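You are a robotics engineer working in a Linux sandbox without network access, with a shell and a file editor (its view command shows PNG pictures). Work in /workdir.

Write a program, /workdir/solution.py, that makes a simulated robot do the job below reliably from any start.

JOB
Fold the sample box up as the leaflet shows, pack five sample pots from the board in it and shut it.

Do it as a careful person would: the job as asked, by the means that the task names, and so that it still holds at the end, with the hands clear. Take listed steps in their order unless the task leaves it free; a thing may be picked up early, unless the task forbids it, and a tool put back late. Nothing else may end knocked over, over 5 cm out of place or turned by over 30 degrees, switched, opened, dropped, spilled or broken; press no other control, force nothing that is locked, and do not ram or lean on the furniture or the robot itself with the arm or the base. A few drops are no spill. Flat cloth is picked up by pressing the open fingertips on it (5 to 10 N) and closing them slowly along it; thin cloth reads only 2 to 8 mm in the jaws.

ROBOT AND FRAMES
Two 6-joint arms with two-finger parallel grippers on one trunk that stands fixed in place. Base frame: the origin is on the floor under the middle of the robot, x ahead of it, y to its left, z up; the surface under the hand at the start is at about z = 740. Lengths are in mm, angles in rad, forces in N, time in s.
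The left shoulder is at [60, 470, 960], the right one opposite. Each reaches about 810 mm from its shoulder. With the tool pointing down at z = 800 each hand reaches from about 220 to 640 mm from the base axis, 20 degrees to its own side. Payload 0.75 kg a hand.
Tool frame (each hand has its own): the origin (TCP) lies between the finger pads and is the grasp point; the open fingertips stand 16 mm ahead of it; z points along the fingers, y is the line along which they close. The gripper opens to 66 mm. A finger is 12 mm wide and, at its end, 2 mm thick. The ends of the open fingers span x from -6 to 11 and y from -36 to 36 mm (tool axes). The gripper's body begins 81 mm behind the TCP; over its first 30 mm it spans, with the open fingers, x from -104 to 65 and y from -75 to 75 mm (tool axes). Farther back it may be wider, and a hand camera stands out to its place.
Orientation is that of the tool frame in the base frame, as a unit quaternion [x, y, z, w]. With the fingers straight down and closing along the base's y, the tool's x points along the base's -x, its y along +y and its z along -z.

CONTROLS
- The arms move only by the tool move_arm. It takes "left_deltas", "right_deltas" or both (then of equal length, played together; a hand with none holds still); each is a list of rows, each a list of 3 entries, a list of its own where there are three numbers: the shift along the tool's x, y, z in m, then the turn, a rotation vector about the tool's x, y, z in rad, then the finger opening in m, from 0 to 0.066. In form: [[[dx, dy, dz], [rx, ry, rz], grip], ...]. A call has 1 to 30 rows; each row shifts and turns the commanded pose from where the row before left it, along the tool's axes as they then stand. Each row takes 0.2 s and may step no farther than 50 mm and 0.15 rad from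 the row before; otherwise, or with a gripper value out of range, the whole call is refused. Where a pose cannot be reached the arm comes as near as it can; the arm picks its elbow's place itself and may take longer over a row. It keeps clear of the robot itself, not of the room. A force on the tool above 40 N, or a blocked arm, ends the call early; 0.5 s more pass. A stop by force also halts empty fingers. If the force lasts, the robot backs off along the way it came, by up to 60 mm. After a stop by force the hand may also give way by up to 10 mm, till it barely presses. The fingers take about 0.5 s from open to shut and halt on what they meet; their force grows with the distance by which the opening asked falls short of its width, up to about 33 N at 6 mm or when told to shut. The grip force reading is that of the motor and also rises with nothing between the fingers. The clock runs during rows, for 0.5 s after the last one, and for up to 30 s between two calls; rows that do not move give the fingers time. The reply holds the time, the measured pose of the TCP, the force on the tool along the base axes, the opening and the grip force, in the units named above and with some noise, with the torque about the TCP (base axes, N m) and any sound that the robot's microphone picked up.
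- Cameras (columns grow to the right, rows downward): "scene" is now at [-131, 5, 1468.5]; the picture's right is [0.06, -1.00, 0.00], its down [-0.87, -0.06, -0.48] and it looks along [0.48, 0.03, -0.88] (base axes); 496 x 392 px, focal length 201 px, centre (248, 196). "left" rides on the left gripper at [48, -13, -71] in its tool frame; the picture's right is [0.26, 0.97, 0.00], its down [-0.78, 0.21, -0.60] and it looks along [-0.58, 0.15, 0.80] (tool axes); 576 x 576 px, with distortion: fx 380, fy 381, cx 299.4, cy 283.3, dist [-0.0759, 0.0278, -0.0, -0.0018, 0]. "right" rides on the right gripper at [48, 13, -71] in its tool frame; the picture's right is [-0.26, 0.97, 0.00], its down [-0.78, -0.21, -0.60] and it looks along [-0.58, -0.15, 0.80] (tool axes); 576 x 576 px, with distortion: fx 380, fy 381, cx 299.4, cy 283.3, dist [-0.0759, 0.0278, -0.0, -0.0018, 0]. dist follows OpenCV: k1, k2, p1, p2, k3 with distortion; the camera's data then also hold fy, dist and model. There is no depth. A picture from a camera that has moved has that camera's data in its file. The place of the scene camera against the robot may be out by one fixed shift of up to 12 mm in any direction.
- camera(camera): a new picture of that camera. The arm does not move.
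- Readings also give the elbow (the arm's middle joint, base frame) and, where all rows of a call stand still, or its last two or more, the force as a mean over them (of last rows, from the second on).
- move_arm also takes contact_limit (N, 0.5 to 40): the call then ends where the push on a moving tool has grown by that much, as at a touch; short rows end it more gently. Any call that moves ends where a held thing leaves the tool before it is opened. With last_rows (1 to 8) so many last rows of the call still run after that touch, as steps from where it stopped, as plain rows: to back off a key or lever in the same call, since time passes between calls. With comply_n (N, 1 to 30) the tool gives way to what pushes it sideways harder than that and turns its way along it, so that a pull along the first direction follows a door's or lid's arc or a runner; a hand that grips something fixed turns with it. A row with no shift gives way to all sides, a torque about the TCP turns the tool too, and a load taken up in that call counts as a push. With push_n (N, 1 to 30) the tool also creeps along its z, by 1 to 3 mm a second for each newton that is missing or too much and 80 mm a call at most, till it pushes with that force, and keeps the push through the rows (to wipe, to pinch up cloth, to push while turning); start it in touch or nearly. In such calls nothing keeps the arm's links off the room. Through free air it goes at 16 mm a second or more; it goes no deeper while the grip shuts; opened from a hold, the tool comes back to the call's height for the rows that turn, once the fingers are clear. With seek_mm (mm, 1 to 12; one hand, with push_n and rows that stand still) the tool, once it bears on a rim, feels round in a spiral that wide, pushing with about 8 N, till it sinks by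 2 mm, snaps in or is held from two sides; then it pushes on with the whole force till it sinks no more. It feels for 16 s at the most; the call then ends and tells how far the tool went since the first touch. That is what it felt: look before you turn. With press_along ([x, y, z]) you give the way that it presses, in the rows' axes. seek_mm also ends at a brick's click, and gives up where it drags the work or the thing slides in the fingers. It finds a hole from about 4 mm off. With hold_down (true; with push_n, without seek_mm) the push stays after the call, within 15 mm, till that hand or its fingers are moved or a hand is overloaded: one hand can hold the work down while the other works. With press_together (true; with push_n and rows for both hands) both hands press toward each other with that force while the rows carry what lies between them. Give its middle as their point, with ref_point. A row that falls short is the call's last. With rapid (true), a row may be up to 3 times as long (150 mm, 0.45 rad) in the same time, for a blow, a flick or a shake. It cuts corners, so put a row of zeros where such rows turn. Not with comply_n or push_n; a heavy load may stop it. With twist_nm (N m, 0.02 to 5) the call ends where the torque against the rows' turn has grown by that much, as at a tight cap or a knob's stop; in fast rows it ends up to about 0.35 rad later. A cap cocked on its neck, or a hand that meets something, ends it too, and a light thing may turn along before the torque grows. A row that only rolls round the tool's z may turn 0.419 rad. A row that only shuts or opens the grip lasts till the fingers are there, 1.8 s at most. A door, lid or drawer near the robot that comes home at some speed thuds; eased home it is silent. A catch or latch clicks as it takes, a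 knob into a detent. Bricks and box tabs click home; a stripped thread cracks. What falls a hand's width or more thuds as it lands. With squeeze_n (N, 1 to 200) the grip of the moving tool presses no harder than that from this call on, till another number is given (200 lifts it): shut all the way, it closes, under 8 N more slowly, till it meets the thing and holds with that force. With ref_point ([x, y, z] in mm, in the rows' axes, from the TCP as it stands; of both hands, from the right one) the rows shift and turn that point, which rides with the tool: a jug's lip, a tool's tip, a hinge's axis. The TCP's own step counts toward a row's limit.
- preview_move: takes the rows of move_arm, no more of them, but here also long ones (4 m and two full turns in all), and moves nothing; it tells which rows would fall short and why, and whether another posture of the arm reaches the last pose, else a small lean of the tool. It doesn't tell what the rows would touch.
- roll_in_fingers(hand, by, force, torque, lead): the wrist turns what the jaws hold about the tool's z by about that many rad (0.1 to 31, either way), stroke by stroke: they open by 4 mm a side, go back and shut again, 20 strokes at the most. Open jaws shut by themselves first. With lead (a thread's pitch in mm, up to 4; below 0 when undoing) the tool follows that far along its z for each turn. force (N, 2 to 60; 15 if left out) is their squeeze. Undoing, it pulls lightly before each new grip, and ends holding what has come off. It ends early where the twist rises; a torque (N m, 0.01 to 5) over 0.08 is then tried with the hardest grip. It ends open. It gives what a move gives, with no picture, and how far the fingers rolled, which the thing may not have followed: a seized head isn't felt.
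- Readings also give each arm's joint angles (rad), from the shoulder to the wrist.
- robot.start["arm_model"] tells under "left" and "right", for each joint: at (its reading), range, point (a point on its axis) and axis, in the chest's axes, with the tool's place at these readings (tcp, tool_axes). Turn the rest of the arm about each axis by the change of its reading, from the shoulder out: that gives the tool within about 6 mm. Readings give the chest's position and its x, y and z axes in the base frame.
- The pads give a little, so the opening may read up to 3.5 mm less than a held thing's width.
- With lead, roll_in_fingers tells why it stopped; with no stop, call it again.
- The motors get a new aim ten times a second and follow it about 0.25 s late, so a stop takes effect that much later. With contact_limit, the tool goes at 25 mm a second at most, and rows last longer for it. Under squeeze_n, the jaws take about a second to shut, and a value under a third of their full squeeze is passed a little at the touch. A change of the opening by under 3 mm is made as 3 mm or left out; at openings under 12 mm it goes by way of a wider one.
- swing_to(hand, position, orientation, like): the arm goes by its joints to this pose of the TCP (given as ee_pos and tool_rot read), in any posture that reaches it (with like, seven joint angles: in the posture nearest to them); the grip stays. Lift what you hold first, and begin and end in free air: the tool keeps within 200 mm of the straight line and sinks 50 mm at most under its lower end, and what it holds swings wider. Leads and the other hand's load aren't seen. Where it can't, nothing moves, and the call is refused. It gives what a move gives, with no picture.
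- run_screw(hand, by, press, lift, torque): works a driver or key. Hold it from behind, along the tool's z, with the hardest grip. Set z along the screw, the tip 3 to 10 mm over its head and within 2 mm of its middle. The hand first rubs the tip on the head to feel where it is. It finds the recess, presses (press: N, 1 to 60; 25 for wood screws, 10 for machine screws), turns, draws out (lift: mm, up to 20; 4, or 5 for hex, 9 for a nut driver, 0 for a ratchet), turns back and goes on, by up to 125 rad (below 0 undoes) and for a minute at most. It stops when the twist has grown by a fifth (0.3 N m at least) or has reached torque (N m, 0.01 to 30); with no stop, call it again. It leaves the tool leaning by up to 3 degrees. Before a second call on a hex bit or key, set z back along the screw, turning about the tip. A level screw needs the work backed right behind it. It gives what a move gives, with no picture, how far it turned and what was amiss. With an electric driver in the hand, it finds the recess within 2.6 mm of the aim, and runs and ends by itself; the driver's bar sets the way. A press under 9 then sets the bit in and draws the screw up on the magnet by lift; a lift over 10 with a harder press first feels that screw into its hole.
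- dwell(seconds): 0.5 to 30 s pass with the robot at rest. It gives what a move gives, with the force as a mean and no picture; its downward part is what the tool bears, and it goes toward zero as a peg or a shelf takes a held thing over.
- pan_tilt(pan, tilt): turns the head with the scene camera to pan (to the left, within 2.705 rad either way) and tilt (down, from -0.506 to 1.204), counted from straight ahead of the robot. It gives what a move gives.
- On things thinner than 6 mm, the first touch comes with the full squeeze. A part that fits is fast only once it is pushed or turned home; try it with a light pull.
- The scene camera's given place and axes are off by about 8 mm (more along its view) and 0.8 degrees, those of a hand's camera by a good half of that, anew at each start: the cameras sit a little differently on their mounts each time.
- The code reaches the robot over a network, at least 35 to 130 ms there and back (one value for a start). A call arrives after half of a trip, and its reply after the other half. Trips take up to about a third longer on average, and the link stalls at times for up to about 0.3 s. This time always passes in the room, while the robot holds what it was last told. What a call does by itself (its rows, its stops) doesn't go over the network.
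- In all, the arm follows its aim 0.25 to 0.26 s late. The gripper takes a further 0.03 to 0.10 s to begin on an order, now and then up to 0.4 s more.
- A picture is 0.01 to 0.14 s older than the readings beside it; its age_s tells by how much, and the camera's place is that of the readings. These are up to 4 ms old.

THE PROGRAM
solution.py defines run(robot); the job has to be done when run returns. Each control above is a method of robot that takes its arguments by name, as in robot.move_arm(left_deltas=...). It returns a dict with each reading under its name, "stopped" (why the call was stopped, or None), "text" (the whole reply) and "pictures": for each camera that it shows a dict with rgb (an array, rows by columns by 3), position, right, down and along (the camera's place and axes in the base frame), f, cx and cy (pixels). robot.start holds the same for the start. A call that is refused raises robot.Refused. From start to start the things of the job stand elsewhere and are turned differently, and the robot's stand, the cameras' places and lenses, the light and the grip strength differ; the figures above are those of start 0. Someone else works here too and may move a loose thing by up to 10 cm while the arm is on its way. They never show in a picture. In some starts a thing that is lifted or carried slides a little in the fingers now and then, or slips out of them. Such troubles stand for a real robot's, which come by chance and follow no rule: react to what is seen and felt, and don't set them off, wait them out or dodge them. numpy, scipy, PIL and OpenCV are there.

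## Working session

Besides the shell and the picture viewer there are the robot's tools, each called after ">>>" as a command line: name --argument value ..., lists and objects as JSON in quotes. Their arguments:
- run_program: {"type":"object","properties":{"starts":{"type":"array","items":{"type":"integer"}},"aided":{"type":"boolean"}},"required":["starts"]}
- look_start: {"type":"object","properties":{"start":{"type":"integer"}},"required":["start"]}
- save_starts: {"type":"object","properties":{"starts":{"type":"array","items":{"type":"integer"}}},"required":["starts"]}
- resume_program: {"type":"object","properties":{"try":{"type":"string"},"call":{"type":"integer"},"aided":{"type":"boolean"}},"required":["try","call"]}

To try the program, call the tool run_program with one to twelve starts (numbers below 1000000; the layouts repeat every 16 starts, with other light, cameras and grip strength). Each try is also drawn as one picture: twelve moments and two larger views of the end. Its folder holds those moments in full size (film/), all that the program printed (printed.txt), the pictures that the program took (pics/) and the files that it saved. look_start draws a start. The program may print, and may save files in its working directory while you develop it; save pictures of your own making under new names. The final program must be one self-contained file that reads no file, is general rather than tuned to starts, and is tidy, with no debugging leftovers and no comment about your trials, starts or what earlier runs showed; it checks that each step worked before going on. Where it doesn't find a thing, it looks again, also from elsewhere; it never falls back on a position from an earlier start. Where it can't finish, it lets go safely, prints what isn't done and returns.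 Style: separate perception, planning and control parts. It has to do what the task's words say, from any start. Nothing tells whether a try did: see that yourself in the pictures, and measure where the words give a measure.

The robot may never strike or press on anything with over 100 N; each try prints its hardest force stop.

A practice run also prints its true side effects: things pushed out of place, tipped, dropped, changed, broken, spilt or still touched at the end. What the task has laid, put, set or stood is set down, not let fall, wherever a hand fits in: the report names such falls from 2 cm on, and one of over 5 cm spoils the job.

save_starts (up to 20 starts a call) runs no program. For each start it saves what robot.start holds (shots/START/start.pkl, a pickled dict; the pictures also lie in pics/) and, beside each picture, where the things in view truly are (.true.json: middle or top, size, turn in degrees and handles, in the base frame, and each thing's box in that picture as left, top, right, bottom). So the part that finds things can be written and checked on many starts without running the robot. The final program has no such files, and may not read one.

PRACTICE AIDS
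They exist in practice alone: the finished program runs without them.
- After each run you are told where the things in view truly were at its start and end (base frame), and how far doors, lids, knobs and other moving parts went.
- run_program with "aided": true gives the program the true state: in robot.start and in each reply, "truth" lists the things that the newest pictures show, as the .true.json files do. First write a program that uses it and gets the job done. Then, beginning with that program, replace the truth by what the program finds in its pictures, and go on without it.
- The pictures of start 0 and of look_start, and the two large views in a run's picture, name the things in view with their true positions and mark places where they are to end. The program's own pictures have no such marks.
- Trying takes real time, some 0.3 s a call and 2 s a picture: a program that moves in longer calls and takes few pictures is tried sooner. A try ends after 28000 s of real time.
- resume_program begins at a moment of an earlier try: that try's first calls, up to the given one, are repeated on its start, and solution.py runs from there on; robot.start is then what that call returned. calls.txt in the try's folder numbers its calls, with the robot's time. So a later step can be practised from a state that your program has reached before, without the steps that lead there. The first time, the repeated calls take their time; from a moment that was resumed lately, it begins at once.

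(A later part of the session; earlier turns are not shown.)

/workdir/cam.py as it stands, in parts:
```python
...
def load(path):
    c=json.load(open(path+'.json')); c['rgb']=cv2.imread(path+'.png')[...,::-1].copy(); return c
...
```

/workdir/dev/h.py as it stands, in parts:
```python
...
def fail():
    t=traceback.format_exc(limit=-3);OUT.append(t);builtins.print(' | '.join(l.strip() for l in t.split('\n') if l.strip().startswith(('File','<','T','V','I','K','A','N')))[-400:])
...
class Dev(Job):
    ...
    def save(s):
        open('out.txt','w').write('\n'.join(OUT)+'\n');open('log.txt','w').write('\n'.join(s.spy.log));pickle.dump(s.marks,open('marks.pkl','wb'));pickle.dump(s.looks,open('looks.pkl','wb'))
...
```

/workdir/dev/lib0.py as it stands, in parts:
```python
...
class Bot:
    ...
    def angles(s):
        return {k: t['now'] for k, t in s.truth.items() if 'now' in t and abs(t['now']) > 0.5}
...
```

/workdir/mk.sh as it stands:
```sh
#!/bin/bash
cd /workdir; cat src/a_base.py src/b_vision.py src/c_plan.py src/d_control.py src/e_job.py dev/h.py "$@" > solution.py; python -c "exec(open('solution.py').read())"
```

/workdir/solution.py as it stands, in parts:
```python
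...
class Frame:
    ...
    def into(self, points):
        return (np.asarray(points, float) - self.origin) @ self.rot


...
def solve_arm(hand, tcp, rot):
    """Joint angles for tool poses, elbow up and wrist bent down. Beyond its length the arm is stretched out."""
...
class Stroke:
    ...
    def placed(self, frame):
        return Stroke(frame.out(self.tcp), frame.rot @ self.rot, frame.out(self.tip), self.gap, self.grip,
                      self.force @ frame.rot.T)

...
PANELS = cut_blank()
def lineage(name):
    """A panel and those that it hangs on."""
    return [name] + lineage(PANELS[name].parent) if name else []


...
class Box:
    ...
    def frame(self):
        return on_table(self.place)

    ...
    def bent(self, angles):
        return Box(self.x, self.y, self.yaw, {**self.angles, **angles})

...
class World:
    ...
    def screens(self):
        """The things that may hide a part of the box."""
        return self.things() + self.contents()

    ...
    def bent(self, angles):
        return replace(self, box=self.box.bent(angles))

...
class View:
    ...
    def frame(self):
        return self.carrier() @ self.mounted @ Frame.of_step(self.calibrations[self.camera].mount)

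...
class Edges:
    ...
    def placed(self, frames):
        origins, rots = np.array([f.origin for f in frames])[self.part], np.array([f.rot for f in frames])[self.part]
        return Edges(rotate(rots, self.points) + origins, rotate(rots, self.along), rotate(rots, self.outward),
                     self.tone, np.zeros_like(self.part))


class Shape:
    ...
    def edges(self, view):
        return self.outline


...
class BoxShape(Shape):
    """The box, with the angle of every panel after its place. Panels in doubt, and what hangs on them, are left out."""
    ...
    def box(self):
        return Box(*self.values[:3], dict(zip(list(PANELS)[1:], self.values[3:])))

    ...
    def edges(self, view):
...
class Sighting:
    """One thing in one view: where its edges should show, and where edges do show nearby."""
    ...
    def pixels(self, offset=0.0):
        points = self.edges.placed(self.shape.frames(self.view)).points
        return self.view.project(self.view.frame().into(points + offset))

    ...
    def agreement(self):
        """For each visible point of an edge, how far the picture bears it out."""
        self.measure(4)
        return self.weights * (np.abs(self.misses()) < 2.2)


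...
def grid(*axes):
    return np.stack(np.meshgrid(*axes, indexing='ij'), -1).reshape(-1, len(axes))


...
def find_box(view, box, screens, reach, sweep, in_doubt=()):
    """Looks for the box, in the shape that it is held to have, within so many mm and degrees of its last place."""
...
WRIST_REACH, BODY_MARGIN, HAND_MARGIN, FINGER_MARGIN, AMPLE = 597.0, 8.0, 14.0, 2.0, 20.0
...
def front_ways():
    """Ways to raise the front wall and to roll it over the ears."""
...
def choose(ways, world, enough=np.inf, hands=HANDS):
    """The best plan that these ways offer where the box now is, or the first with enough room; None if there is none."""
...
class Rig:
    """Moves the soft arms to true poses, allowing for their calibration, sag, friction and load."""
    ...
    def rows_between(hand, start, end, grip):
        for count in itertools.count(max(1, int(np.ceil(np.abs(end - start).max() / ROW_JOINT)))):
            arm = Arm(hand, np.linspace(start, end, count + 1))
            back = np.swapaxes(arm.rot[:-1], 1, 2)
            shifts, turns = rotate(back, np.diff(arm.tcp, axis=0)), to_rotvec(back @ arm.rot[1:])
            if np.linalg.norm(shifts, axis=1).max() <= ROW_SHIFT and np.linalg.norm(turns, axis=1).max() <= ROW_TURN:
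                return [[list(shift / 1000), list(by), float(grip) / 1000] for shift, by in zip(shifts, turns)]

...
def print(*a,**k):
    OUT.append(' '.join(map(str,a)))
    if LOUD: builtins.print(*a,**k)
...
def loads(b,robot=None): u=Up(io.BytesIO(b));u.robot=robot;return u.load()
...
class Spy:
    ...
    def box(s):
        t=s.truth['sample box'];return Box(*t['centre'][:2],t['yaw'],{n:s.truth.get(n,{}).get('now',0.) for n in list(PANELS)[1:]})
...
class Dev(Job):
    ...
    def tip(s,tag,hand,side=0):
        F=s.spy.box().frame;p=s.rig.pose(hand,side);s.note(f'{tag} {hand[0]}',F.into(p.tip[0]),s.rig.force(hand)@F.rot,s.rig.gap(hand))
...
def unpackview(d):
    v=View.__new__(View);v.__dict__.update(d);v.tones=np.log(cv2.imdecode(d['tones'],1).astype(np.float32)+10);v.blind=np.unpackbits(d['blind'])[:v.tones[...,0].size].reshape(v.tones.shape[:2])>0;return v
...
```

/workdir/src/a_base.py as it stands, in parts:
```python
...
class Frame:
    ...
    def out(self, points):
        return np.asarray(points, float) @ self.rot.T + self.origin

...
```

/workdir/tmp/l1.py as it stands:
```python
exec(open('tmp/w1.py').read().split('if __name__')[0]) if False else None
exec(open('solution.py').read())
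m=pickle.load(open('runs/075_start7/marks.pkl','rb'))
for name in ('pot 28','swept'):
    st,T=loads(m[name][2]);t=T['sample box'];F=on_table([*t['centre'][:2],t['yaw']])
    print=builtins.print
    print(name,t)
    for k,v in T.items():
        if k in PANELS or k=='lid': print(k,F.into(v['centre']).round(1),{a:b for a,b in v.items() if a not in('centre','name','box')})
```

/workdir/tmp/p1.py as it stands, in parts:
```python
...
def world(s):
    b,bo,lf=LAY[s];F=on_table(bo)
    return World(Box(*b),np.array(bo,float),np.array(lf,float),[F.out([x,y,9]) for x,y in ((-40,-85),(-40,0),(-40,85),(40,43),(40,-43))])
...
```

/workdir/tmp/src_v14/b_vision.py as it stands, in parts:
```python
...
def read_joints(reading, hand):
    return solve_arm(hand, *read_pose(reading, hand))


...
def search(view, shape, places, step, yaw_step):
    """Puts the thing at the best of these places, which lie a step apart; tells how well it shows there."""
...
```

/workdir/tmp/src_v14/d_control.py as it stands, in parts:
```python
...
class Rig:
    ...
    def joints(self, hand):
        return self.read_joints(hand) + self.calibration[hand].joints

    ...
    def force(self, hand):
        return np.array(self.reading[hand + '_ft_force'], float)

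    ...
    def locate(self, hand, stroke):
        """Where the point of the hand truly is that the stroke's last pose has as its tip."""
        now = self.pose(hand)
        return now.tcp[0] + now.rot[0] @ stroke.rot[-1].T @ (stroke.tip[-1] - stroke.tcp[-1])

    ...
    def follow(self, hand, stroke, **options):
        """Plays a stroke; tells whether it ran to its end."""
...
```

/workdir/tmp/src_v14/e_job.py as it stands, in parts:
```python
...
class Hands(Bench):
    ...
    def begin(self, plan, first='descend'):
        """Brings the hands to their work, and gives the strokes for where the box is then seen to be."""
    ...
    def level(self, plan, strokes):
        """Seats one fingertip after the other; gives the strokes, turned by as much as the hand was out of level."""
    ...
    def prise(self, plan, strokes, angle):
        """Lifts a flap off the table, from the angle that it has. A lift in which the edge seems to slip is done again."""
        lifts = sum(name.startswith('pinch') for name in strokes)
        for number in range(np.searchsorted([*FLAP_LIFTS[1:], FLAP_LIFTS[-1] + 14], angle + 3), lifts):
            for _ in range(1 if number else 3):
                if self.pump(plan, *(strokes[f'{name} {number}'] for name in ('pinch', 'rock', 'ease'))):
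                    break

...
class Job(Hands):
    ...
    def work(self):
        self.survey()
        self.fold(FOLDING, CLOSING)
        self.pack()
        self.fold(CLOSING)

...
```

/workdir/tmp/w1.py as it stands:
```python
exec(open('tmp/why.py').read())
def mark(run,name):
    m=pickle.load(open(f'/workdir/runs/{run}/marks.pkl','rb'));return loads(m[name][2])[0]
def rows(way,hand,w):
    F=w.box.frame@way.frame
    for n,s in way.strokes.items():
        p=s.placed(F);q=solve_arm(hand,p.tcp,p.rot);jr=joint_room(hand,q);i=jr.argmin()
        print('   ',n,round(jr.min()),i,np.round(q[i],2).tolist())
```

```bash
cd /workdir; cat > tmp/v3.py <<'EOF'
exec(open('solution.py').read())
from scipy.spatial import cKDTree
def L(run): return [loads(b) for b in pickle.load(open(f'{run}/looks.pkl','rb'))]
D=('back wall','lid');ON=np.array(['back wall' in lineage(n) for n in PANELS])
res=[]
for run in sorted(glob.glob('runs/10[78]_*'))[int(sys.argv[1])::2]:
    ls=[l for l in L(run) if l['reach']==54 and l['truth'] and l['truth'].angles['back wall']>20 and l['views'][0]['camera']!='scene']
    if not ls: continue
    for l in [ls[0],ls[-1]]+[l for l in ls[1:-1] if l['in_doubt']][:3]:
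        v=unpackview(l['views'][0]);w=l['world'];t=l['truth']
        b,sh=find_box(v,w.box,w.screens(),54,24,l['in_doubt'])
        known=Sighting(v,BoxShape(b,D),w.screens());ka=known.agreement();tree=cKDTree(known.pixels()[ka>.5])
        tried=grid(np.arange(0,112,4.),np.arange(0,112,2.17));rows=[]
        for a in tried:
            s=Sighting(v,BoxShape(b.bent(dict(zip(D,a)))),w.screens());ag=s.agreement();m=ON[s.edges.part];d=tree.query(s.pixels())[0]
            rows.append([m.sum(),ag[m].sum(),(~m).sum(),ag[~m].sum(),(m&(d>4)).sum(),ag[m&(d>4)].sum()])
        res.append((run,l['n'],[t.angles[k] for k in D],tried,np.array(rows)))
pickle.dump(res,open(f'tmp/v3_{sys.argv[1]}.pkl','wb'))
EOF
time (OMP_NUM_THREADS=1 python tmp/v3.py 0 & OMP_NUM_THREADS=1 python tmp/v3.py 1; wait)
cat > tmp/v4.py <<'EOF'
import pickle,numpy as np
res=sum((pickle.load(open(f'tmp/v3_{i}.pkl','rb')) for i in (0,1)),[])
V={'now':lambda r:r[:,1]-.6*r[:,0],'.5':lambda r:r[:,1]-.5*r[:,0],'all.5':lambda r:r[:,1]+r[:,3]-.5*(r[:,0]+r[:,2]),'ex.6':lambda r:r[:,5]-.6*r[:,4],'ex.5':lambda r:r[:,5]-.5*r[:,4],'ex.45':lambda r:r[:,5]-.45*r[:,4]}
print(list(V))
for run,n,t,tried,r in sorted(res,key=lambda e:e[:2]):
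    print(run[5:],n,np.round(t),*[f'{a:4.0f},{b:3.0f}{"*" if max(abs(a-t[0]),abs(b-t[1]))>10 else " "}' for a,b in (tried[np.argmax(f(r))] for f in V.values())])
EOF
python tmp/v4.py
```

```text
['now', '.5', 'all.5', 'ex.6', 'ex.5', 'ex.45']
107_start17 466 [41.  3.]   40,  2    76, 93*   40,  2    40,  2    40,  2    40,  2 
107_start17 649 [87. 92.]   92, 87    92, 87    92, 87    92, 87    92, 87    92, 87 
107_start19 589 [43.  0.]   36,  9    36,  9    36,  9    36,  9    36,  9    36,  9 
107_start19 724 [87. 92.]   92, 87    92, 87    92, 87    92, 89    92, 89    92, 89 
107_start21 728 [20. 79.]   20, 80    20, 80    20, 80    20, 80    20,104*   20,104*
107_start21 742 [20. 78.]   92,106*   92,106*   92,108*   92,104*   92,104*   92,104*
107_start22 434 [43.  0.]   44,  0    44,  0    44,  0    44,  0    44,  0    44,  0 
107_start22 589 [87. 91.]   88, 89    88, 89    88, 91    88, 91    88, 91    88, 91 
107_start23 410 [41.  0.]   36,  7    36,  7    36,  7    36,  7    36,  7    36,  7 
107_start23 570 [87. 89.]   84, 89    84, 89    88, 87    84, 89    84, 89    88, 89 
107_start26 589 [42.  0.]   40,  2    40,  2    40,  2    40,  2    40,  2    40,  2 
107_start26 738 [87. 92.]   92, 87    92, 87    92, 87    92, 89    92, 89    92, 89 
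107_start27 607 [42.  0.]   40,  2    80, 89*   40,  2    40,  2    40,  2    40,  2 
107_start27 765 [87. 90.]   92, 85    92, 85    92, 85    92, 85    92, 85    92, 85 
107_start28 410 [36.  6.]   40,  4    40,  4    40,  4    40,  4    40,  4    40,  4 
107_start28 562 [87. 92.]   88, 82    88, 82    88, 82    88, 82    88, 82    88, 82 
107_start30 453 [41.  0.]   40,  2    40,  2    40,  2    40,  2    40,  2    40,  2 
107_start30 611 [52. 50.]   76, 98*   76, 98*   76, 98*    0,102*   76,111*   76,111*
107_start30 615 [52. 50.]   76, 37*   76, 37*   52, 72*   76, 37*   76, 37*   76, 37*
107_start30 618 [52. 50.]  104,104*  104,104*  104, 76*   96,106*  104,104*  104, 89*
107_start30 850 [50. 48.]   48, 26*   48, 26*   56, 43    48, 26*   48, 26*    0, 82*
108_start32 440 [39.  0.]   36,  4    36,  4    36,  4    36,  4    36,  4    36,  4 
108_start32 613 [88. 93.]   92, 85    92, 85    92, 85    92, 87    92, 87    92, 87 
108_start34 499 [42.  0.]   40,  4    40,  4    40,  4    40,  4    40,  4    40,  4 
108_start34 698 [88. 93.]   88, 91    88, 91    88, 91    88, 91    88, 91    88, 91 
108_start35 483 [42.  0.]   40,  0    40,  0    40,  0    40,  0    40,  0    40,  0 
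108_start35 658 [89. 92.]   92, 85    92, 85    92, 89    92, 85    92, 85    92, 85 
108_start36 456 [42.  0.]   40,  4    40,  4    40,  4    40,  4    40,  4    40,  4 
108_start36 643 [87. 93.]   92, 87    92, 87    92, 87    92, 89    92, 89    92, 89 
108_start37 456 [41.  2.]   44,  0    44,  0    44,  0    44,  0    44,  0    44,  0 
108_start37 679 [41.  2.]   40,  4    40,  4    40,  4    40,  4    40,  4    40,  4 
108_start39 470 [42.  0.]   40,  4    40,  4    40,  4    40,  4    40,  4    40,  4 
108_start39 626 [88. 93.]   92, 87    92, 82*   92, 87    92, 82*   92, 82*   92, 82*
108_start40 479 [39.  0.]   96,102*   96,102*   36,  7    36,  7    36,  7    36,  7 
108_start40 696 [39.  0.]  100, 67*  100, 67*  100,102*  100,102*  100,102*  100,102*
108_start41 466 [41.  0.]   40,  2    40,  2    40,  2    40,  2    40,  2    40,  2 
108_start41 610 [87. 91.]   88, 87    88, 87    88, 87    88, 87    88, 69*   88, 69*
108_start43 466 [41.  0.]   92,102*  100, 67*   40,  0    40,  0    40,  0    40,  0 
108_start43 637 [41.  0.]   96, 85*   96, 85*   96, 85*   88, 89*   88, 89*   88, 89*
108_start45 534 [42.  0.]   40,  4    40,  4    40,  4    40,  4    40,  4    40,  4 
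108_start45 739 [40. -0.]   40,  0    40,  0    40,  0    40,  0    40,  0    40,  0 
108_start46 484 [41. -0.]   36,  7    36,  7    36,  7    36,  7    36,  7    36,  7 
108_start46 675 [88. 94.]   88, 91    88, 91    88, 91    88, 91    88, 91    88, 91 
108_start47 485 [42.  0.]   44,  0    44,  0    44,  0    44,  0    44,  0    44,  0 
108_start47 725 [42.  0.]   44,  0    44,  0    44,  0    44,  0    44,  0    44,  0 
real	5m38.117s
user	9m21.471s
sys	0m2.872s
```

```bash
cd /workdir; for s in 37 46 41 39 35 45; do echo "=== $s"; grep -B11 -A1 -E "STOP.*force" runs/108_start$s/out.txt | cut -c1-150 | grep -v "^   fit" | tail -11; done; grep -B14 "inner wall has not come" runs/108_start40/out.txt | cut -c1-150
```

```text
=== 37
   seen 89.0 | 393,395,81 LFE:88
== left front ear call 158 t 408 393,395,81 
  plan left back ear left 17 0.0
== before left back ear call 158 t 408 393,395,81 
   the ear has no 1.9 | 395,389,79 LS:90 LBE:52
   the ear has no 1.9 | 398,397,79 LS:89 LBE:104
      175 move_arm l [323.2 318.1 761. ] F[-3.  1.  8.] g65.7 4
      176 move_arm l [323.3 318.2 760.9] F[-1. -1. 19.] g65.7 2
      177 move_arm l [343.7 327.4 759.2] F[-1.  0.  4.] g5.4 18
   STOP 177 move_arm stopped in row 17 (left hand): the force on the tool passed its limit at 43 N (the reading
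   TROUBLE the left hand was stopped: stopped in row 17 (left hand): the force on the tool passed its limit at 43 N (the readings are from after the s
=== 46
   seen 99.3 | 515,239,51 LLW:101
== left lid wing call 394 t 1010 515,239,51 
  plan right lid wing left 9 2.75
== before right lid wing call 394 t 1010 515,239,51 
   seat -0.5 | 515,239,51 
   rock 1.3 -4.2 207.0 37.1 | 516,240,51 RLW:46
      406 move_arm l [418.1 480.6 759.4] F[-6. -0. 21.] g66.0 16
      407 move_arm l [412.1 472.1 758.2] F[-0.  3. 25.] g42.8 9
      408 move_arm l [395.  469.2 766.7] F[-0. -1.  4.] g36.5 22
   STOP 408 move_arm stopped in row 22 (left hand): the force on the tool passed its limit at 40 N (the reading
   TROUBLE the left hand was stopped: stopped in row 22 (left hand): the force on the tool passed its limit at 40 N (the readings are from after the s
=== 41
   peak | 458,251,-148 RS:144 RFE:-16 RBE:-17
   seen 83.8 | 459,255,-148 RS:85 RFE:-2 RBE:-3
== right side call 127 t 316 459,255,-148 
  plan right front ear left 20 0.0
== before right front ear call 127 t 316 459,255,-148 
   the ear has no 2.2 | 457,252,-148 RS:89 RFE:52
      136 move_arm l [350.6 306.8 758.9] F[-13.   4.  28.] g2.2 13
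      137 dwell  0
      138 move_arm l [351.5 306.2 759.2] F[-1. -0.  7.] g8.1 22
   STOP 138 move_arm stopped in row 3 (left hand): the force on the tool passed its limit at 40 N (the readings
   TROUBLE the left hand was stopped: stopped in row 3 (left hand): the force on the tool passed its limit at 40 N (the readings are from after the st
=== 39
   the ear has no 1.9 | 381,265,-96 LS:88 LBE:108
   the ear has no 2.2 | 373,266,-98 LS:83 LBE:143
   seen 85.7 | 379,262,-96 LS:76 LBE:84
== left back ear call 175 t 461 379,262,-96 
  plan left front ear left 16 0.0
== before left front ear call 175 t 461 379,262,-96 
      181 move_arm l [297.5 360.2 760.6] F[ 1.  1. 12.] g65.4 4
      182 move_arm l [297.5 360.3 760.5] F[-2.  1. 24.] g65.4 2
      183 move_arm l [290.  339.5 758.5] F[-1.  1.  7.] g7.1 13
   STOP 183 move_arm stopped in row 12 (left hand): the force on the tool passed its limit at 47 N (the reading
   TROUBLE the left hand was stopped: stopped in row 12 (left hand): the force on the tool passed its limit at 47 N (the readings are from after the s
=== 35
== before front wall call 239 t 598 440,123,-135 LS:88
   seat 0.6 | 442,125,-136 
   rock -0.1 -9.6 -441.0 26.4 | 442,124,-136 WT:4 IW:3 LFE:102
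   rock -2.3 -7.7 -441.0 29.2 | 442,124,-136 WT:22 IW:29 LFE:100
   STOP 262 move_arm stopped in row 18 (left hand): the held thing left the tool; the commanded pose is now the
   rock -7.1 -6.7 -441.0 29.9 | 442,123,-136 WT:9 IW:41 LFE:98
      265 dwell  0
      266 move_arm l [345.4 248.5 763.8] F[-5.  5. 16.] g57.1 11
      267 move_arm l [345.  265.5 781.9] F[0. 1. 2.] g65.9 30
   STOP 267 move_arm stopped in row 21 (left hand): the force on the tool passed its limit at 48 N (the reading
   TROUBLE the left hand was stopped: stopped in row 21 (left hand): the force on the tool passed its limit at 48 N (the readings are from after the s
=== 45
== before front wall call 287 t 698 486,129,-147 RS:86
   seat 0.6 | 483,125,-147 
   rock -3.5 -4.3 -444.0 25.0 | 483,125,-147 WT:22 IW:22 LFE:104
   stood | 483,125,-147 RS:84 RFE:86 FW:69 WT:16 IW:15 LFE:87
   the inner wall 2.2 | 483,125,-147 RFE:84 FW:30 WT:6 IW:5
   the inner wall 2.2 | 482,125,-147 FW:32 WT:80 IW:16
      313 move_arm l [440.8 222.2 798.2] F[ 1. -0.  2.] g64.8 26
      314 move_arm l [462.1 198.8 808.4] F[-4.  4.  9.] g22.3 30
      315 move_arm l [476.8 186.3 805.6] F[ 2. -2.  5.] g36.3 21
   STOP 315 move_arm stopped in row 19 (left hand): the force on the tool passed its limit at 41 N (the reading
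   TROUBLE the left hand was stopped: stopped in row 19 (left hand): the force on the tool passed its limit at 41 N (the readings are from after the s
== right side upright call 238 t 619 418,179,-116 
   station [ 339.6  178.3 -216.6] | 418,179,-116 
   fit 245 l 0 0.84 [-2.1 -1.7  0.4] 
   the wall is no 1.9 | 418,178,-116 LS:80
   fit 253 l 54 0.89 [-1.2  1.7 -0.3] 
  plan front wall left 12 0.0
== before front wall call 253 t 657 335,176,144 LS:86
   seat 0.1 | 335,177,144 
   rock 1.9 -3.8 1.0 27.2 | 335,177,144 WT:32 IW:15
   stood | 335,177,144 FW:70 WT:24 IW:6
   the inner wall 2.7 | 335,177,144 FW:34 WT:6 IW:-2
   the inner wall 2.7 | 336,177,144 FW:38 WT:84 IW:6
   rolled | 336,177,144 RS:91 RFE:92 FW:91 WT:98 IW:45 LFE:92
   the inner wall 22.4 | 336,177,144 RFE:90 FW:89 WT:89 IW:74 LFE:90
   TROUBLE the inner wall has not come down | 336,177,144 
```

```bash
cd /workdir; cat > tmp/m4.py <<'EOF'
import sys,pickle
exec(open('solution.py').read());P=builtins.print
M=pickle.load(open(sys.argv[1]+'/marks.pkl','rb'))
st,T=loads(M['before front wall'][2]);w=st['world']
plan=choose(front_ways(),w,AMPLE-5);P(w.box.place,plan.hand,plan.merit,plan.way.cost,plan.way.frame.origin)
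F=w.box.frame@plan.way.frame
for name in sys.argv[2:]:
    s=plan.way.strokes[name].placed(F);j=solve_arm(plan.hand,s.tcp,s.rot);n=0
    for i in range(len(s)):
        n+=len(Rig.rows_between(plan.hand,j[max(i-1,0)],j[i],0))
        P(name,i,'row',n,F.into(s.tip[i]).round(),s.tcp[i].round(),np.round(j[i],2).tolist())
EOF
python tmp/m4.py runs/108_start35 stand; sed -n '263,272p' runs/108_start35/calls.txt
```

```text
[ 443.6  124.8 -135.6] left 2.055475719336428 6.25 [-18. -74.   0.]
stand 0 row 1 [-109.    0.    6.] [352. 247. 764.] [-0.53, 0.46, 2.05, -0.37, 0.65, -1.0]
stand 1 row 2 [-109.   -0.    6.] [351. 249. 767.] [-0.52, 0.42, 2.14, -0.51, 0.53, -0.84]
stand 2 row 4 [-110.    0.    6.] [349. 251. 770.] [-0.5, 0.38, 2.22, -0.72, 0.43, -0.6]
stand 3 row 7 [-110.    0.    6.] [347. 253. 772.] [-0.47, 0.36, 2.3, -1.05, 0.37, -0.23]
stand 4 row 10 [-110.    0.    5.] [345. 255. 775.] [-0.45, 0.34, 2.38, -1.48, 0.36, 0.23]
stand 5 row 13 [-110.    0.    5.] [342. 257. 777.] [-0.42, 0.35, 2.45, -1.87, 0.42, 0.66]
stand 6 row 15 [-111.   -0.    5.] [340. 260. 778.] [-0.39, 0.36, 2.51, -2.13, 0.53, 0.97]
stand 7 row 17 [-111.    0.    5.] [337. 263. 780.] [-0.36, 0.4, 2.56, -2.28, 0.68, 1.18]
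stand 8 row 18 [-105.   -0.    5.] [341. 258. 780.] [-0.37, 0.41, 2.54, -2.27, 0.67, 1.16]
stand 9 row 19 [-99.   0.   6.] [346. 254. 780.] [-0.38, 0.41, 2.52, -2.27, 0.66, 1.14]
stand 10 row 20 [-93.   0.   7.] [350. 250. 782.] [-0.39, 0.41, 2.51, -2.26, 0.64, 1.12]
stand 11 row 21 [-87.   0.   9.] [354. 245. 784.] [-0.4, 0.4, 2.49, -2.25, 0.63, 1.1]
stand 12 row 22 [-87.   0.  11.] [354. 245. 785.] [-0.4, 0.4, 2.49, -2.24, 0.62, 1.09]
stand 13 row 23 [-85.   0.  18.] [355. 244. 793.] [-0.41, 0.37, 2.49, -2.21, 0.61, 1.05]
stand 14 row 24 [-84.   0.  25.] [356. 243. 800.] [-0.41, 0.34, 2.48, -2.18, 0.59, 1.0]
stand 15 row 25 [-81.  -0.  33.] [358. 241. 807.] [-0.41, 0.31, 2.48, -2.14, 0.57, 0.95]
stand 16 row 26 [-79.  -0.  40.] [360. 239. 814.] [-0.42, 0.29, 2.47, -2.1, 0.55, 0.9]
stand 17 row 27 [-75.  -0.  47.] [362. 237. 821.] [-0.42, 0.27, 2.46, -2.06, 0.53, 0.85]
stand 18 row 28 [-71.   0.  53.] [365. 234. 828.] [-0.43, 0.25, 2.44, -2.02, 0.52, 0.79]
stand 19 row 29 [-66.  -0.  59.] [368. 231. 834.] [-0.43, 0.23, 2.43, -1.97, 0.5, 0.74]
stand 20 row 30 [-61.  -0.  65.] [372. 227. 840.] [-0.44, 0.22, 2.41, -1.93, 0.49, 0.68]
stand 21 row 31 [-56.  -0.  70.] [376. 223. 845.] [-0.45, 0.21, 2.39, -1.89, 0.47, 0.62]
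stand 22 row 32 [-50.   0.  75.] [380. 219. 850.] [-0.45, 0.21, 2.36, -1.84, 0.46, 0.57]
stand 23 row 33 [-43.   0.  79.] [385. 214. 854.] [-0.46, 0.21, 2.34, -1.8, 0.45, 0.52]
stand 24 row 34 [-36.  -0.  83.] [390. 209. 857.] [-0.47, 0.21, 2.31, -1.76, 0.44, 0.46]
stand 25 row 35 [-29.  -0.  86.] [395. 204. 861.] [-0.48, 0.22, 2.29, -1.72, 0.43, 0.42]
stand 26 row 36 [-22.   0.  88.] [400. 199. 863.] [-0.48, 0.23, 2.26, -1.69, 0.43, 0.37]
stand 27 row 37 [-14.  -0.  90.] [405. 193. 865.] [-0.49, 0.24, 2.23, -1.66, 0.42, 0.33]
stand 28 row 38 [-6. -0. 91.] [411. 188. 866.] [-0.5, 0.25, 2.2, -1.63, 0.41, 0.29]
263 650.3 s move_arm
264 651.0 s move_arm
265 653.0 s dwell
266 655.8 s move_arm
267 660.4 s move_arm
268 663.3 s move_arm
269 664.1 s swing_to
270 667.0 s move_arm
271 667.8 s swing_to
272 673.6 s move_arm
```

```bash
cd /workdir; python - <<'EOF'
import glob,re
for f in sorted(glob.glob('runs/10[4-8]*/out.txt')):
    t=open(f).read()
    for m in re.finditer(r'== before front wall.*?(?=^==|\Z)',t,re.S|re.M):
        st={'FW':0,'WT':0,'IW':0};o=[]
        for l in m[0].split('\n'):
            if l.strip().startswith(('rock','stood','TROUBLE','found')):
                st.update({k:int(v) for k,v in re.findall(r' (FW|WT|IW):(-?\d+)',l.split('|')[-1])})
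                o.append(l.split()[0][:5]+str(list(st.values())).replace(' ',''))
        print(f.split('/')[1],re.search(r'\d+,\d+,-?\d+',m[0])[0],' '.join(o)[:150])
EOF
```

```text
104_start0 325,224,154 rock[0,27,15] stood[72,20,8]
104_start3 460,101,-137 rock[0,0,0] TROUB[0,0,0] found[0,0,0]
104_start3 458,98,-137 rock[0,32,15] TROUB[0,12,2] found[0,12,2]
104_start3 455,88,-161 rock[0,40,16] stood[62,35,11]
104_start4 310,220,164 TROUB[0,0,0] found[0,0,0]
104_start4 321,205,159 rock[0,0,0] TROUB[0,0,0] found[0,0,0]
104_start4 319,204,159 rock[0,27,14] stood[72,19,6]
104_start6 332,210,142 rock[0,26,14] stood[71,19,6]
104_start8 316,222,154 rock[0,24,16] stood[73,17,8] TROUB[73,17,8] found[51,55,34]
104_start8 340,223,144 
104_start9 377,186,121 rock[0,19,21] stood[72,13,13]
107_start17 414,130,-137 rock[0,0,7] rock[0,15,39] rock[0,15,51] TROUB[0,2,25] found[0,2,25]
107_start17 345,221,143 stood[60,10,39]
107_start19 459,105,-135 TROUB[0,0,0] found[0,0,0]
107_start19 458,100,-135 rock[0,3,7] rock[0,19,37] rock[0,19,50] TROUB[0,6,24] found[0,6,24]
107_start19 455,104,-135 TROUB[0,0,0] found[0,0,0]
107_start19 452,100,-135 TROUB[0,0,0] found[0,0,0] TROUB[0,0,0] found[0,0,0]
107_start19 340,188,115 stood[60,13,38]
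107_start21 443,102,-149 rock[0,3,0] rock[0,6,0] rock[0,6,4] stood[73,19,12]
107_start22 336,207,133 rock[0,29,15] stood[69,21,8]
107_start23 340,192,127 rock[0,28,17] stood[68,20,10] TROUB[72,93,14] found[42,51,5]
107_start23 340,191,127 
107_start26 329,219,161 rock[0,32,14] rock[0,44,14] stood[68,33,5] TROUB[68,33,5] found[52,55,59]
107_start26 328,218,161 TROUB[83,52,55] found[52,52,55]
107_start26 327,217,166 TROUB[0,0,0] found[52,44,62]
107_start26 333,221,152 TROUB[0,0,0] found[0,0,0]
107_start26 333,221,152 
107_start27 453,111,-139 rock[0,8,0] rock[0,36,16] rock[0,44,16] TROUB[0,22,6] found[0,22,6]
107_start27 448,120,-139 TROUB[0,0,0] found[0,0,0] TROUB[0,0,0] found[0,0,0]
107_start27 457,111,-138 TROUB[0,0,0] found[0,0,0]
107_start27 453,106,-137 stood[61,39,13]
107_start28 328,219,149 rock[0,32,15] stood[72,22,8]
107_start29 331,201,119 rock[0,29,16] stood[70,20,8]
107_start30 348,169,116 rock[0,30,15] stood[70,21,8]
107_start31 335,219,151 rock[0,32,15] stood[73,23,6]
108_start32 328,195,151 rock[0,30,16] stood[71,21,8]
108_start34 320,198,176 rock[0,25,19] stood[71,19,13]
108_start35 440,123,-135 rock[0,4,3] rock[0,22,29] rock[0,9,41] TROUB[0,6,22] found[0,6,22]
108_start35 452,115,-136 stood[59,18,39]
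108_start36 388,123,-143 rock[0,6,0] rock[0,35,14] rock[0,47,14] stood[65,38,10]
108_start37 335,222,120 rock[0,31,15] stood[71,22,5]
108_start39 351,194,121 rock[0,30,15] stood[70,21,8]
108_start40 335,176,144 rock[0,32,15] stood[70,24,6] TROUB[70,24,6] found[52,46,46]
108_start40 346,182,144 TROUB[0,0,0] found[0,0,0]
108_start40 346,182,144 
108_start41 350,198,121 rock[0,31,14] stood[69,23,6]
108_start43 443,130,-141 rock[0,8,2] rock[0,38,18] rock[0,50,18] stood[56,44,14]
108_start45 486,129,-147 rock[0,22,22] stood[69,16,15] TROUB[91,78,15] found[50,46,9]
108_start45 470,124,-138 
108_start46 345,194,119 rock[0,32,15] stood[70,23,6]
108_start47 384,173,136 rock[0,29,16] stood[70,21,9]
```

```bash
cd /workdir; cat dev/l1.py; cat > dev/x16.py <<'EOF'
class Exp(Dev):
    def fold_front(self, plan, step):
        rig, hand = self.rig, plan.hand
        strokes = self.level(plan, self.begin(plan))
        self.prise(plan, strokes, 0)
        s=strokes['stand'];F=self.world.box.frame@plan.way.frame
        for i in range(16):
            ok=rig.follow(hand,s[i])
            print(i,ok,F.into(s.tip[i]).round(),'err',((rig.locate(hand,s[i])-s.tip[i])@F.rot).round(),'F',(rig.force(hand)@F.rot).round(),np.round(rig.read_joints(hand),2).tolist(),rig.reading[hand+'_joint angles'])
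            if i in (7,10,11) or not ok: self.spy.camera(camera=hand);self.spy.camera(camera='scene')
            if not ok: break
        print(rig.calibration[hand].joints.tolist(),rig.calibration[hand].shift)
        raise SystemExit
def run(robot):
    j=Exp(robot)
    try: j.work()
    except SystemExit: pass
    except Exception: fail()
    finally: j.save()
EOF
./mk.sh dev/x16.py
```

```text
MOST_TROUBLES=4
class Lab(Dev):
    first=True
    def fold_lid(s,plan,step):
        if not Lab.first: return Dev.fold_lid(s,plan,step)
        Lab.first=False
        rig, back, front = s.rig, plan.hand, plan.partner.hand
        tucking = s.begin(plan.partner)
        s.reach(back, s.placed(plan)['descend'])
        s.confirm(back)
        sweeping = s.placed(plan)
        rig.move(front, tucking['descend'])
        rig.move(back, sweeping['descend'] + sweeping['sweep'])
        s.note('swept');rig.wait(6)
        rig.move(front, tucking['around'][:8]);rig.move(back, sweeping['leave']);rig.wait(3);s.note('left')
def run(robot):
    j=Lab(robot);j.troubles=0
    try: j.fold(CLOSING);j.stand_clear()
    except Exception: fail()
    finally: j.save()
```

>>> resume_program --try "108_start35" --call 239 --aided true

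```text
start 35: the program ran to its end; ended at 675 s after 53 calls; force stops 0; side effects: sample box is still touched; sample box inner is still touched; picture: runs/109_start35/film.png
truly, at the start (base frame, mm): sample box middle [341.0, 211.0, 741.0], turned -88.0 degrees; sample pot middle [330.0, -129.0, 761.0], turned 37.0 degrees; sample box inside top [342.0, 211.0, 743.0], turned -88.0 degrees; sample pot middle [283.0, -58.0, 761.0], turned 71.0 degrees; sample pot middle [373.0, -50.0, 761.0], turned 54.0 degrees; sample pot middle [377.0, -200.0, 761.0], turned 3.0 degrees; sample pot middle [420.0, -121.0, 761.0], turned 20.0 degrees; sample box right front ear middle [244.0, 82.0, 741.0], turned to -0.0 degrees (shut 90.0, open 0.0); sample box right side middle [344.0, 85.0, 741.0], turned to 0.0 degrees (shut 90.0, open 0.0); board middle [363.0, -107.0, 744.0], turned 33.0 degrees; sample box front wall middle [242.0, 208.0, 741.0], turned to -0.0 degrees (shut 90.0, open 0.0); sample box wall top middle [214.0, 208.0, 741.0], turned to -0.0 degrees (shut 90.0, open 0.0); sample box inner wall middle [187.0, 207.0, 741.0], turned to -0.0 degrees (shut 90.0, open 0.0); sample box right back ear middle [442.0, 88.0, 741.0], turned to 0.0 degrees (shut 90.0, open 0.0); sample box back wall middle [439.0, 214.0, 741.0], turned to -0.0 degrees (shut 90.0, open 0.0); sample box left front ear middle [237.0, 334.0, 741.0], turned to -0.0 degrees (shut 90.0, open 0.0)
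truly, at the end (base frame, mm): sample box middle [455.0, 122.0, 741.0], turned -135.0 degrees; sample pot middle [330.0, -129.0, 761.0], turned 37.0 degrees; sample box inside top [457.0, 121.0, 743.0], turned -135.0 degrees; sample pot middle [283.0, -58.0, 761.0], turned 71.0 degrees; sample pot middle [373.0, -50.0, 761.0], turned 54.0 degrees; sample pot middle [377.0, -200.0, 761.0], turned 3.0 degrees; sample pot middle [420.0, -121.0, 761.0], turned 20.0 degrees; sample box inner wall middle [351.0, 227.0, 766.0], turned to 18.5 degrees (shut 90.0, open 0.0); sample box wall top middle [367.0, 211.0, 751.0], turned to 7.5 degrees (shut 90.0, open 0.0); sample box right back ear middle [454.0, 15.0, 768.0], turned to 81.2 degrees (shut 90.0, open 0.0); sample box right side middle [382.0, 49.0, 766.0], turned to 84.9 degrees (shut 90.0, open 0.0); sample box front wall middle [386.0, 192.0, 746.0], turned to 9.5 degrees (shut 90.0, open 0.0); sample box back wall middle [525.0, 52.0, 741.0], turned to 0.0 degrees (shut 90.0, open 0.0); sample box right front ear middle [349.0, 122.0, 768.0], turned to 81.0 degrees (shut 90.0, open 0.0); sample box left front ear middle [456.0, 225.0, 767.0], turned to 85.4 degrees (shut 90.0, open 0.0); sample box left back ear middle [559.0, 124.0, 767.0], turned to 87.5 degrees (shut 90.0, open 0.0)
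truly, parts that move: sample box right front ear turns from 90 (shut) to 0 (open) degrees: -0 at the start, -15.3 to 138.7 on the way, 81 at the end; sample box right side turns from 90 (shut) to 0 (open) degrees: 0 at the start, 0 to 143.4 on the way, 84.9 at the end; sample box front wall turns from 90 (shut) to 0 (open) degrees: -0 at the start, -0.1 to 9.5 on the way, 9.5 at the end; sample box wall top turns from 90 (shut) to 0 (open) degrees: -0 at the start, -0 to 15.9 on the way, 7.5 at the end; sample box inner wall turns from 90 (shut) to 0 (open) degrees: -0 at the start, -0.2 to 32.3 on the way, 18.5 at the end; sample box right back ear turns from 90 (shut) to 0 (open) degrees: 0 at the start, -15.9 to 138.9 on the way, 81.2 at the end; sample box back wall turns from 90 (shut) to 0 (open) degrees: -0 at the start, -0.8 to 0.2 on the way, 0 at the end; sample box left front ear turns from 90 (shut) to 0 (open) degrees: -0 at the start, -28 to 145.4 on the way, 85.4 at the end
```

```bash
cd /workdir; cat runs/109*/out.txt | cut -c1-200
```

```text
/workdir/runs/108_start35/marks.pkl
resume before front wall 597.7 597.8
   station [ 458.6  124.8 -135.6] | 440,123,-135 RS:85 RFE:81 RBE:81 LS:88 LFE:85 LBE:88
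   fit 246 l 0 0.79 [ 4.6  1.3 -0.1] 
   the wall is no 2.0 | 439,121,-135 LS:80
   fit 253 l 54 0.91 [ 4.4  1.5 -0.3] 
  plan front wall left 2 4.0
== before front wall' call 253 t 627 454,120,-135 LS:88
   fit 259 l 0 0.77 [ 3.5  1.3 -0.3] 
   seat 0.7 | 455,122,-135 
   rock -0.2 -3.9 -453.0 24.1 | 455,122,-135 WT:16 IW:32
0 True [-109.   -0.    6.] err [-0. -1. -0.] F [ 3.  1. -3.] [-0.56, 0.48, 2.01, -0.39, 0.7, -1.06] [0.559, 0.482, 0.0, 2.011, 0.394, 0.703, 1.056]
1 True [-109.   -0.    6.] err [-1. -0. -0.] F [ 4.  1. -3.] [-0.54, 0.44, 2.1, -0.51, 0.58, -0.92] [0.543, 0.435, 0.0, 2.1, 0.51, 0.583, 0.916]
2 True [-110.    0.    6.] err [-0. -1. -0.] F [ 4.  1. -3.] [-0.53, 0.4, 2.19, -0.7, 0.47, -0.7] [0.529, 0.398, 0.0, 2.187, 0.71, 0.471, 0.689]
3 True [-110.   -0.    6.] err [-1. -0. -1.] F [ 3.  2. -3.] [-0.51, 0.37, 2.27, -1.03, 0.38, -0.34] [0.51, 0.372, 0.0, 2.271, 1.03, 0.386, 0.339]
4 True [-110.   -0.    5.] err [-1. -0. -1.] F [ 4.  1. -4.] [-0.49, 0.35, 2.35, -1.47, 0.36, 0.14] [0.489, 0.354, 0.0, 2.349, 1.468, 0.363, -0.134]
5 True [-110.   -0.    5.] err [-0. -1. -1.] F [ 2.  2. -3.] [-0.47, 0.35, 2.42, -1.91, 0.41, 0.6] [0.466, 0.353, 0.0, 2.417, 1.902, 0.412, -0.599]
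6 True [-111.   -0.    5.] err [-0. -2. -1.] F [ 0. -0.  2.] [-0.45, 0.36, 2.48, -2.19, 0.52, 0.93] [0.447, 0.365, 0.0, 2.482, 2.187, 0.517, -0.922]
7 True [-111.   -0.    5.] err [-2. -2. -2.] F [1. 0. 1.] [-0.42, 0.4, 2.54, -2.37, 0.67, 1.16] [0.417, 0.4, 0.0, 2.543, 2.368, 0.672, -1.161]
8 True [-105.   -0.    5.] err [-1.  1. -2.] F [-2. -1.  2.] [-0.42, 0.41, 2.52, -2.36, 0.66, 1.14] [0.421, 0.407, 0.0, 2.52, 2.36, 0.658, -1.143]
9 True [-99.  -0.   6.] err [-1.  1. -1.] F [-3. -2.  2.] [-0.43, 0.41, 2.5, -2.36, 0.64, 1.12] [0.429, 0.407, 0.0, 2.501, 2.356, 0.641, -1.124]
10 True [-93.  -0.   7.] err [-2.  1. -2.] F [-2. -1.  1.] [-0.44, 0.41, 2.48, -2.34, 0.62, 1.1] [0.44, 0.407, 0.0, 2.482, 2.346, 0.621, -1.098]
11 True [-87.  -0.   9.] err [-4.  1. -4.] F [-2. -1. -2.] [-0.45, 0.41, 2.46, -2.33, 0.6, 1.08] [0.447, 0.407, 0.0, 2.464, 2.328, 0.602, -1.073]
12 True [-87.   0.  11.] err [-2.  0. -2.] F [-0. -0. -4.] [-0.45, 0.4, 2.46, -2.33, 0.6, 1.06] [0.45, 0.396, 0.0, 2.463, 2.325, 0.599, -1.063]
13 True [-85.   0.  18.] err [-2. -0. -2.] F [-0.  1. -4.] [-0.45, 0.37, 2.46, -2.3, 0.59, 1.04] [0.452, 0.372, 0.0, 2.461, 2.299, 0.586, -1.033]
14 True [-84.  -0.  25.] err [-2. -0. -2.] F [-1. -1. -6.] [-0.45, 0.34, 2.46, -2.26, 0.57, 0.99] [0.454, 0.344, 0.0, 2.461, 2.262, 0.569, -0.988]
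15 True [-81.  -0.  33.] err [-2.  0. -3.] F [-2. -1. -5.] [-0.46, 0.32, 2.45, -2.23, 0.55, 0.94] [0.456, 0.321, 0.0, 2.452, 2.224, 0.548, -0.939]
[-0.014681354436446269, 0.0042826445018007905, -0.005163105218523577, 0.04594607168477124, -0.02723285780678737, -0.013593839318283818] [-0.2 -1.  -0.2]
```

```bash
cd /workdir; ls; wc -l src/*.py dev/h.py; cat mk.sh; cat final.py; cat dev/full.py
```

```text
cam.py
dev
ed.py
edgeres.py
errfit.py
errfit2.py
final.py
fing.py
fing2.py
flatfit.py
geo_truth.py
ident.py
ident2.py
ident3.py
ident4.py
kin0.py
lay.py
mk.sh
mm.py
mont.py
mosaic.py
o.sh
pics
rect.py
runs
servo.py
shape.py
shots
solution.py
src
start0
tmp
   495 src/a_base.py
   521 src/b_vision.py
   853 src/c_plan.py
   176 src/d_control.py
   600 src/e_job.py
   106 dev/h.py
  2751 total
#!/bin/bash
cd /workdir; cat src/a_base.py src/b_vision.py src/c_plan.py src/d_control.py src/e_job.py dev/h.py "$@" > solution.py; python -c "exec(open('solution.py').read())"
import re
s=''.join(open(f'src/{n}.py').read() for n in ('a_base','b_vision','c_plan','d_control','e_job'))
s='\n'.join(l for l in s.split('\n') if not re.match(r'\s*(self\.(note|mark|mark_before)\(|pinched = )',l))
open('solution.py','w').write(s)
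compile(s,'solution.py','exec')
print(len(s.split('\n')),'lines; long:',sum(len(l)>132 for l in s.split('\n')))
MOST_TROUBLES=12
def run(robot):
    j=Dev(robot);t=time.time()
    try: j.work();j.stand_clear()
    except Exception: fail()
    finally:
        builtins.print(len(j.done),'done',j.troubles,'troubles',j.left_undone()[:1],f'{time.time()-t:.0f}s');j.save()
```

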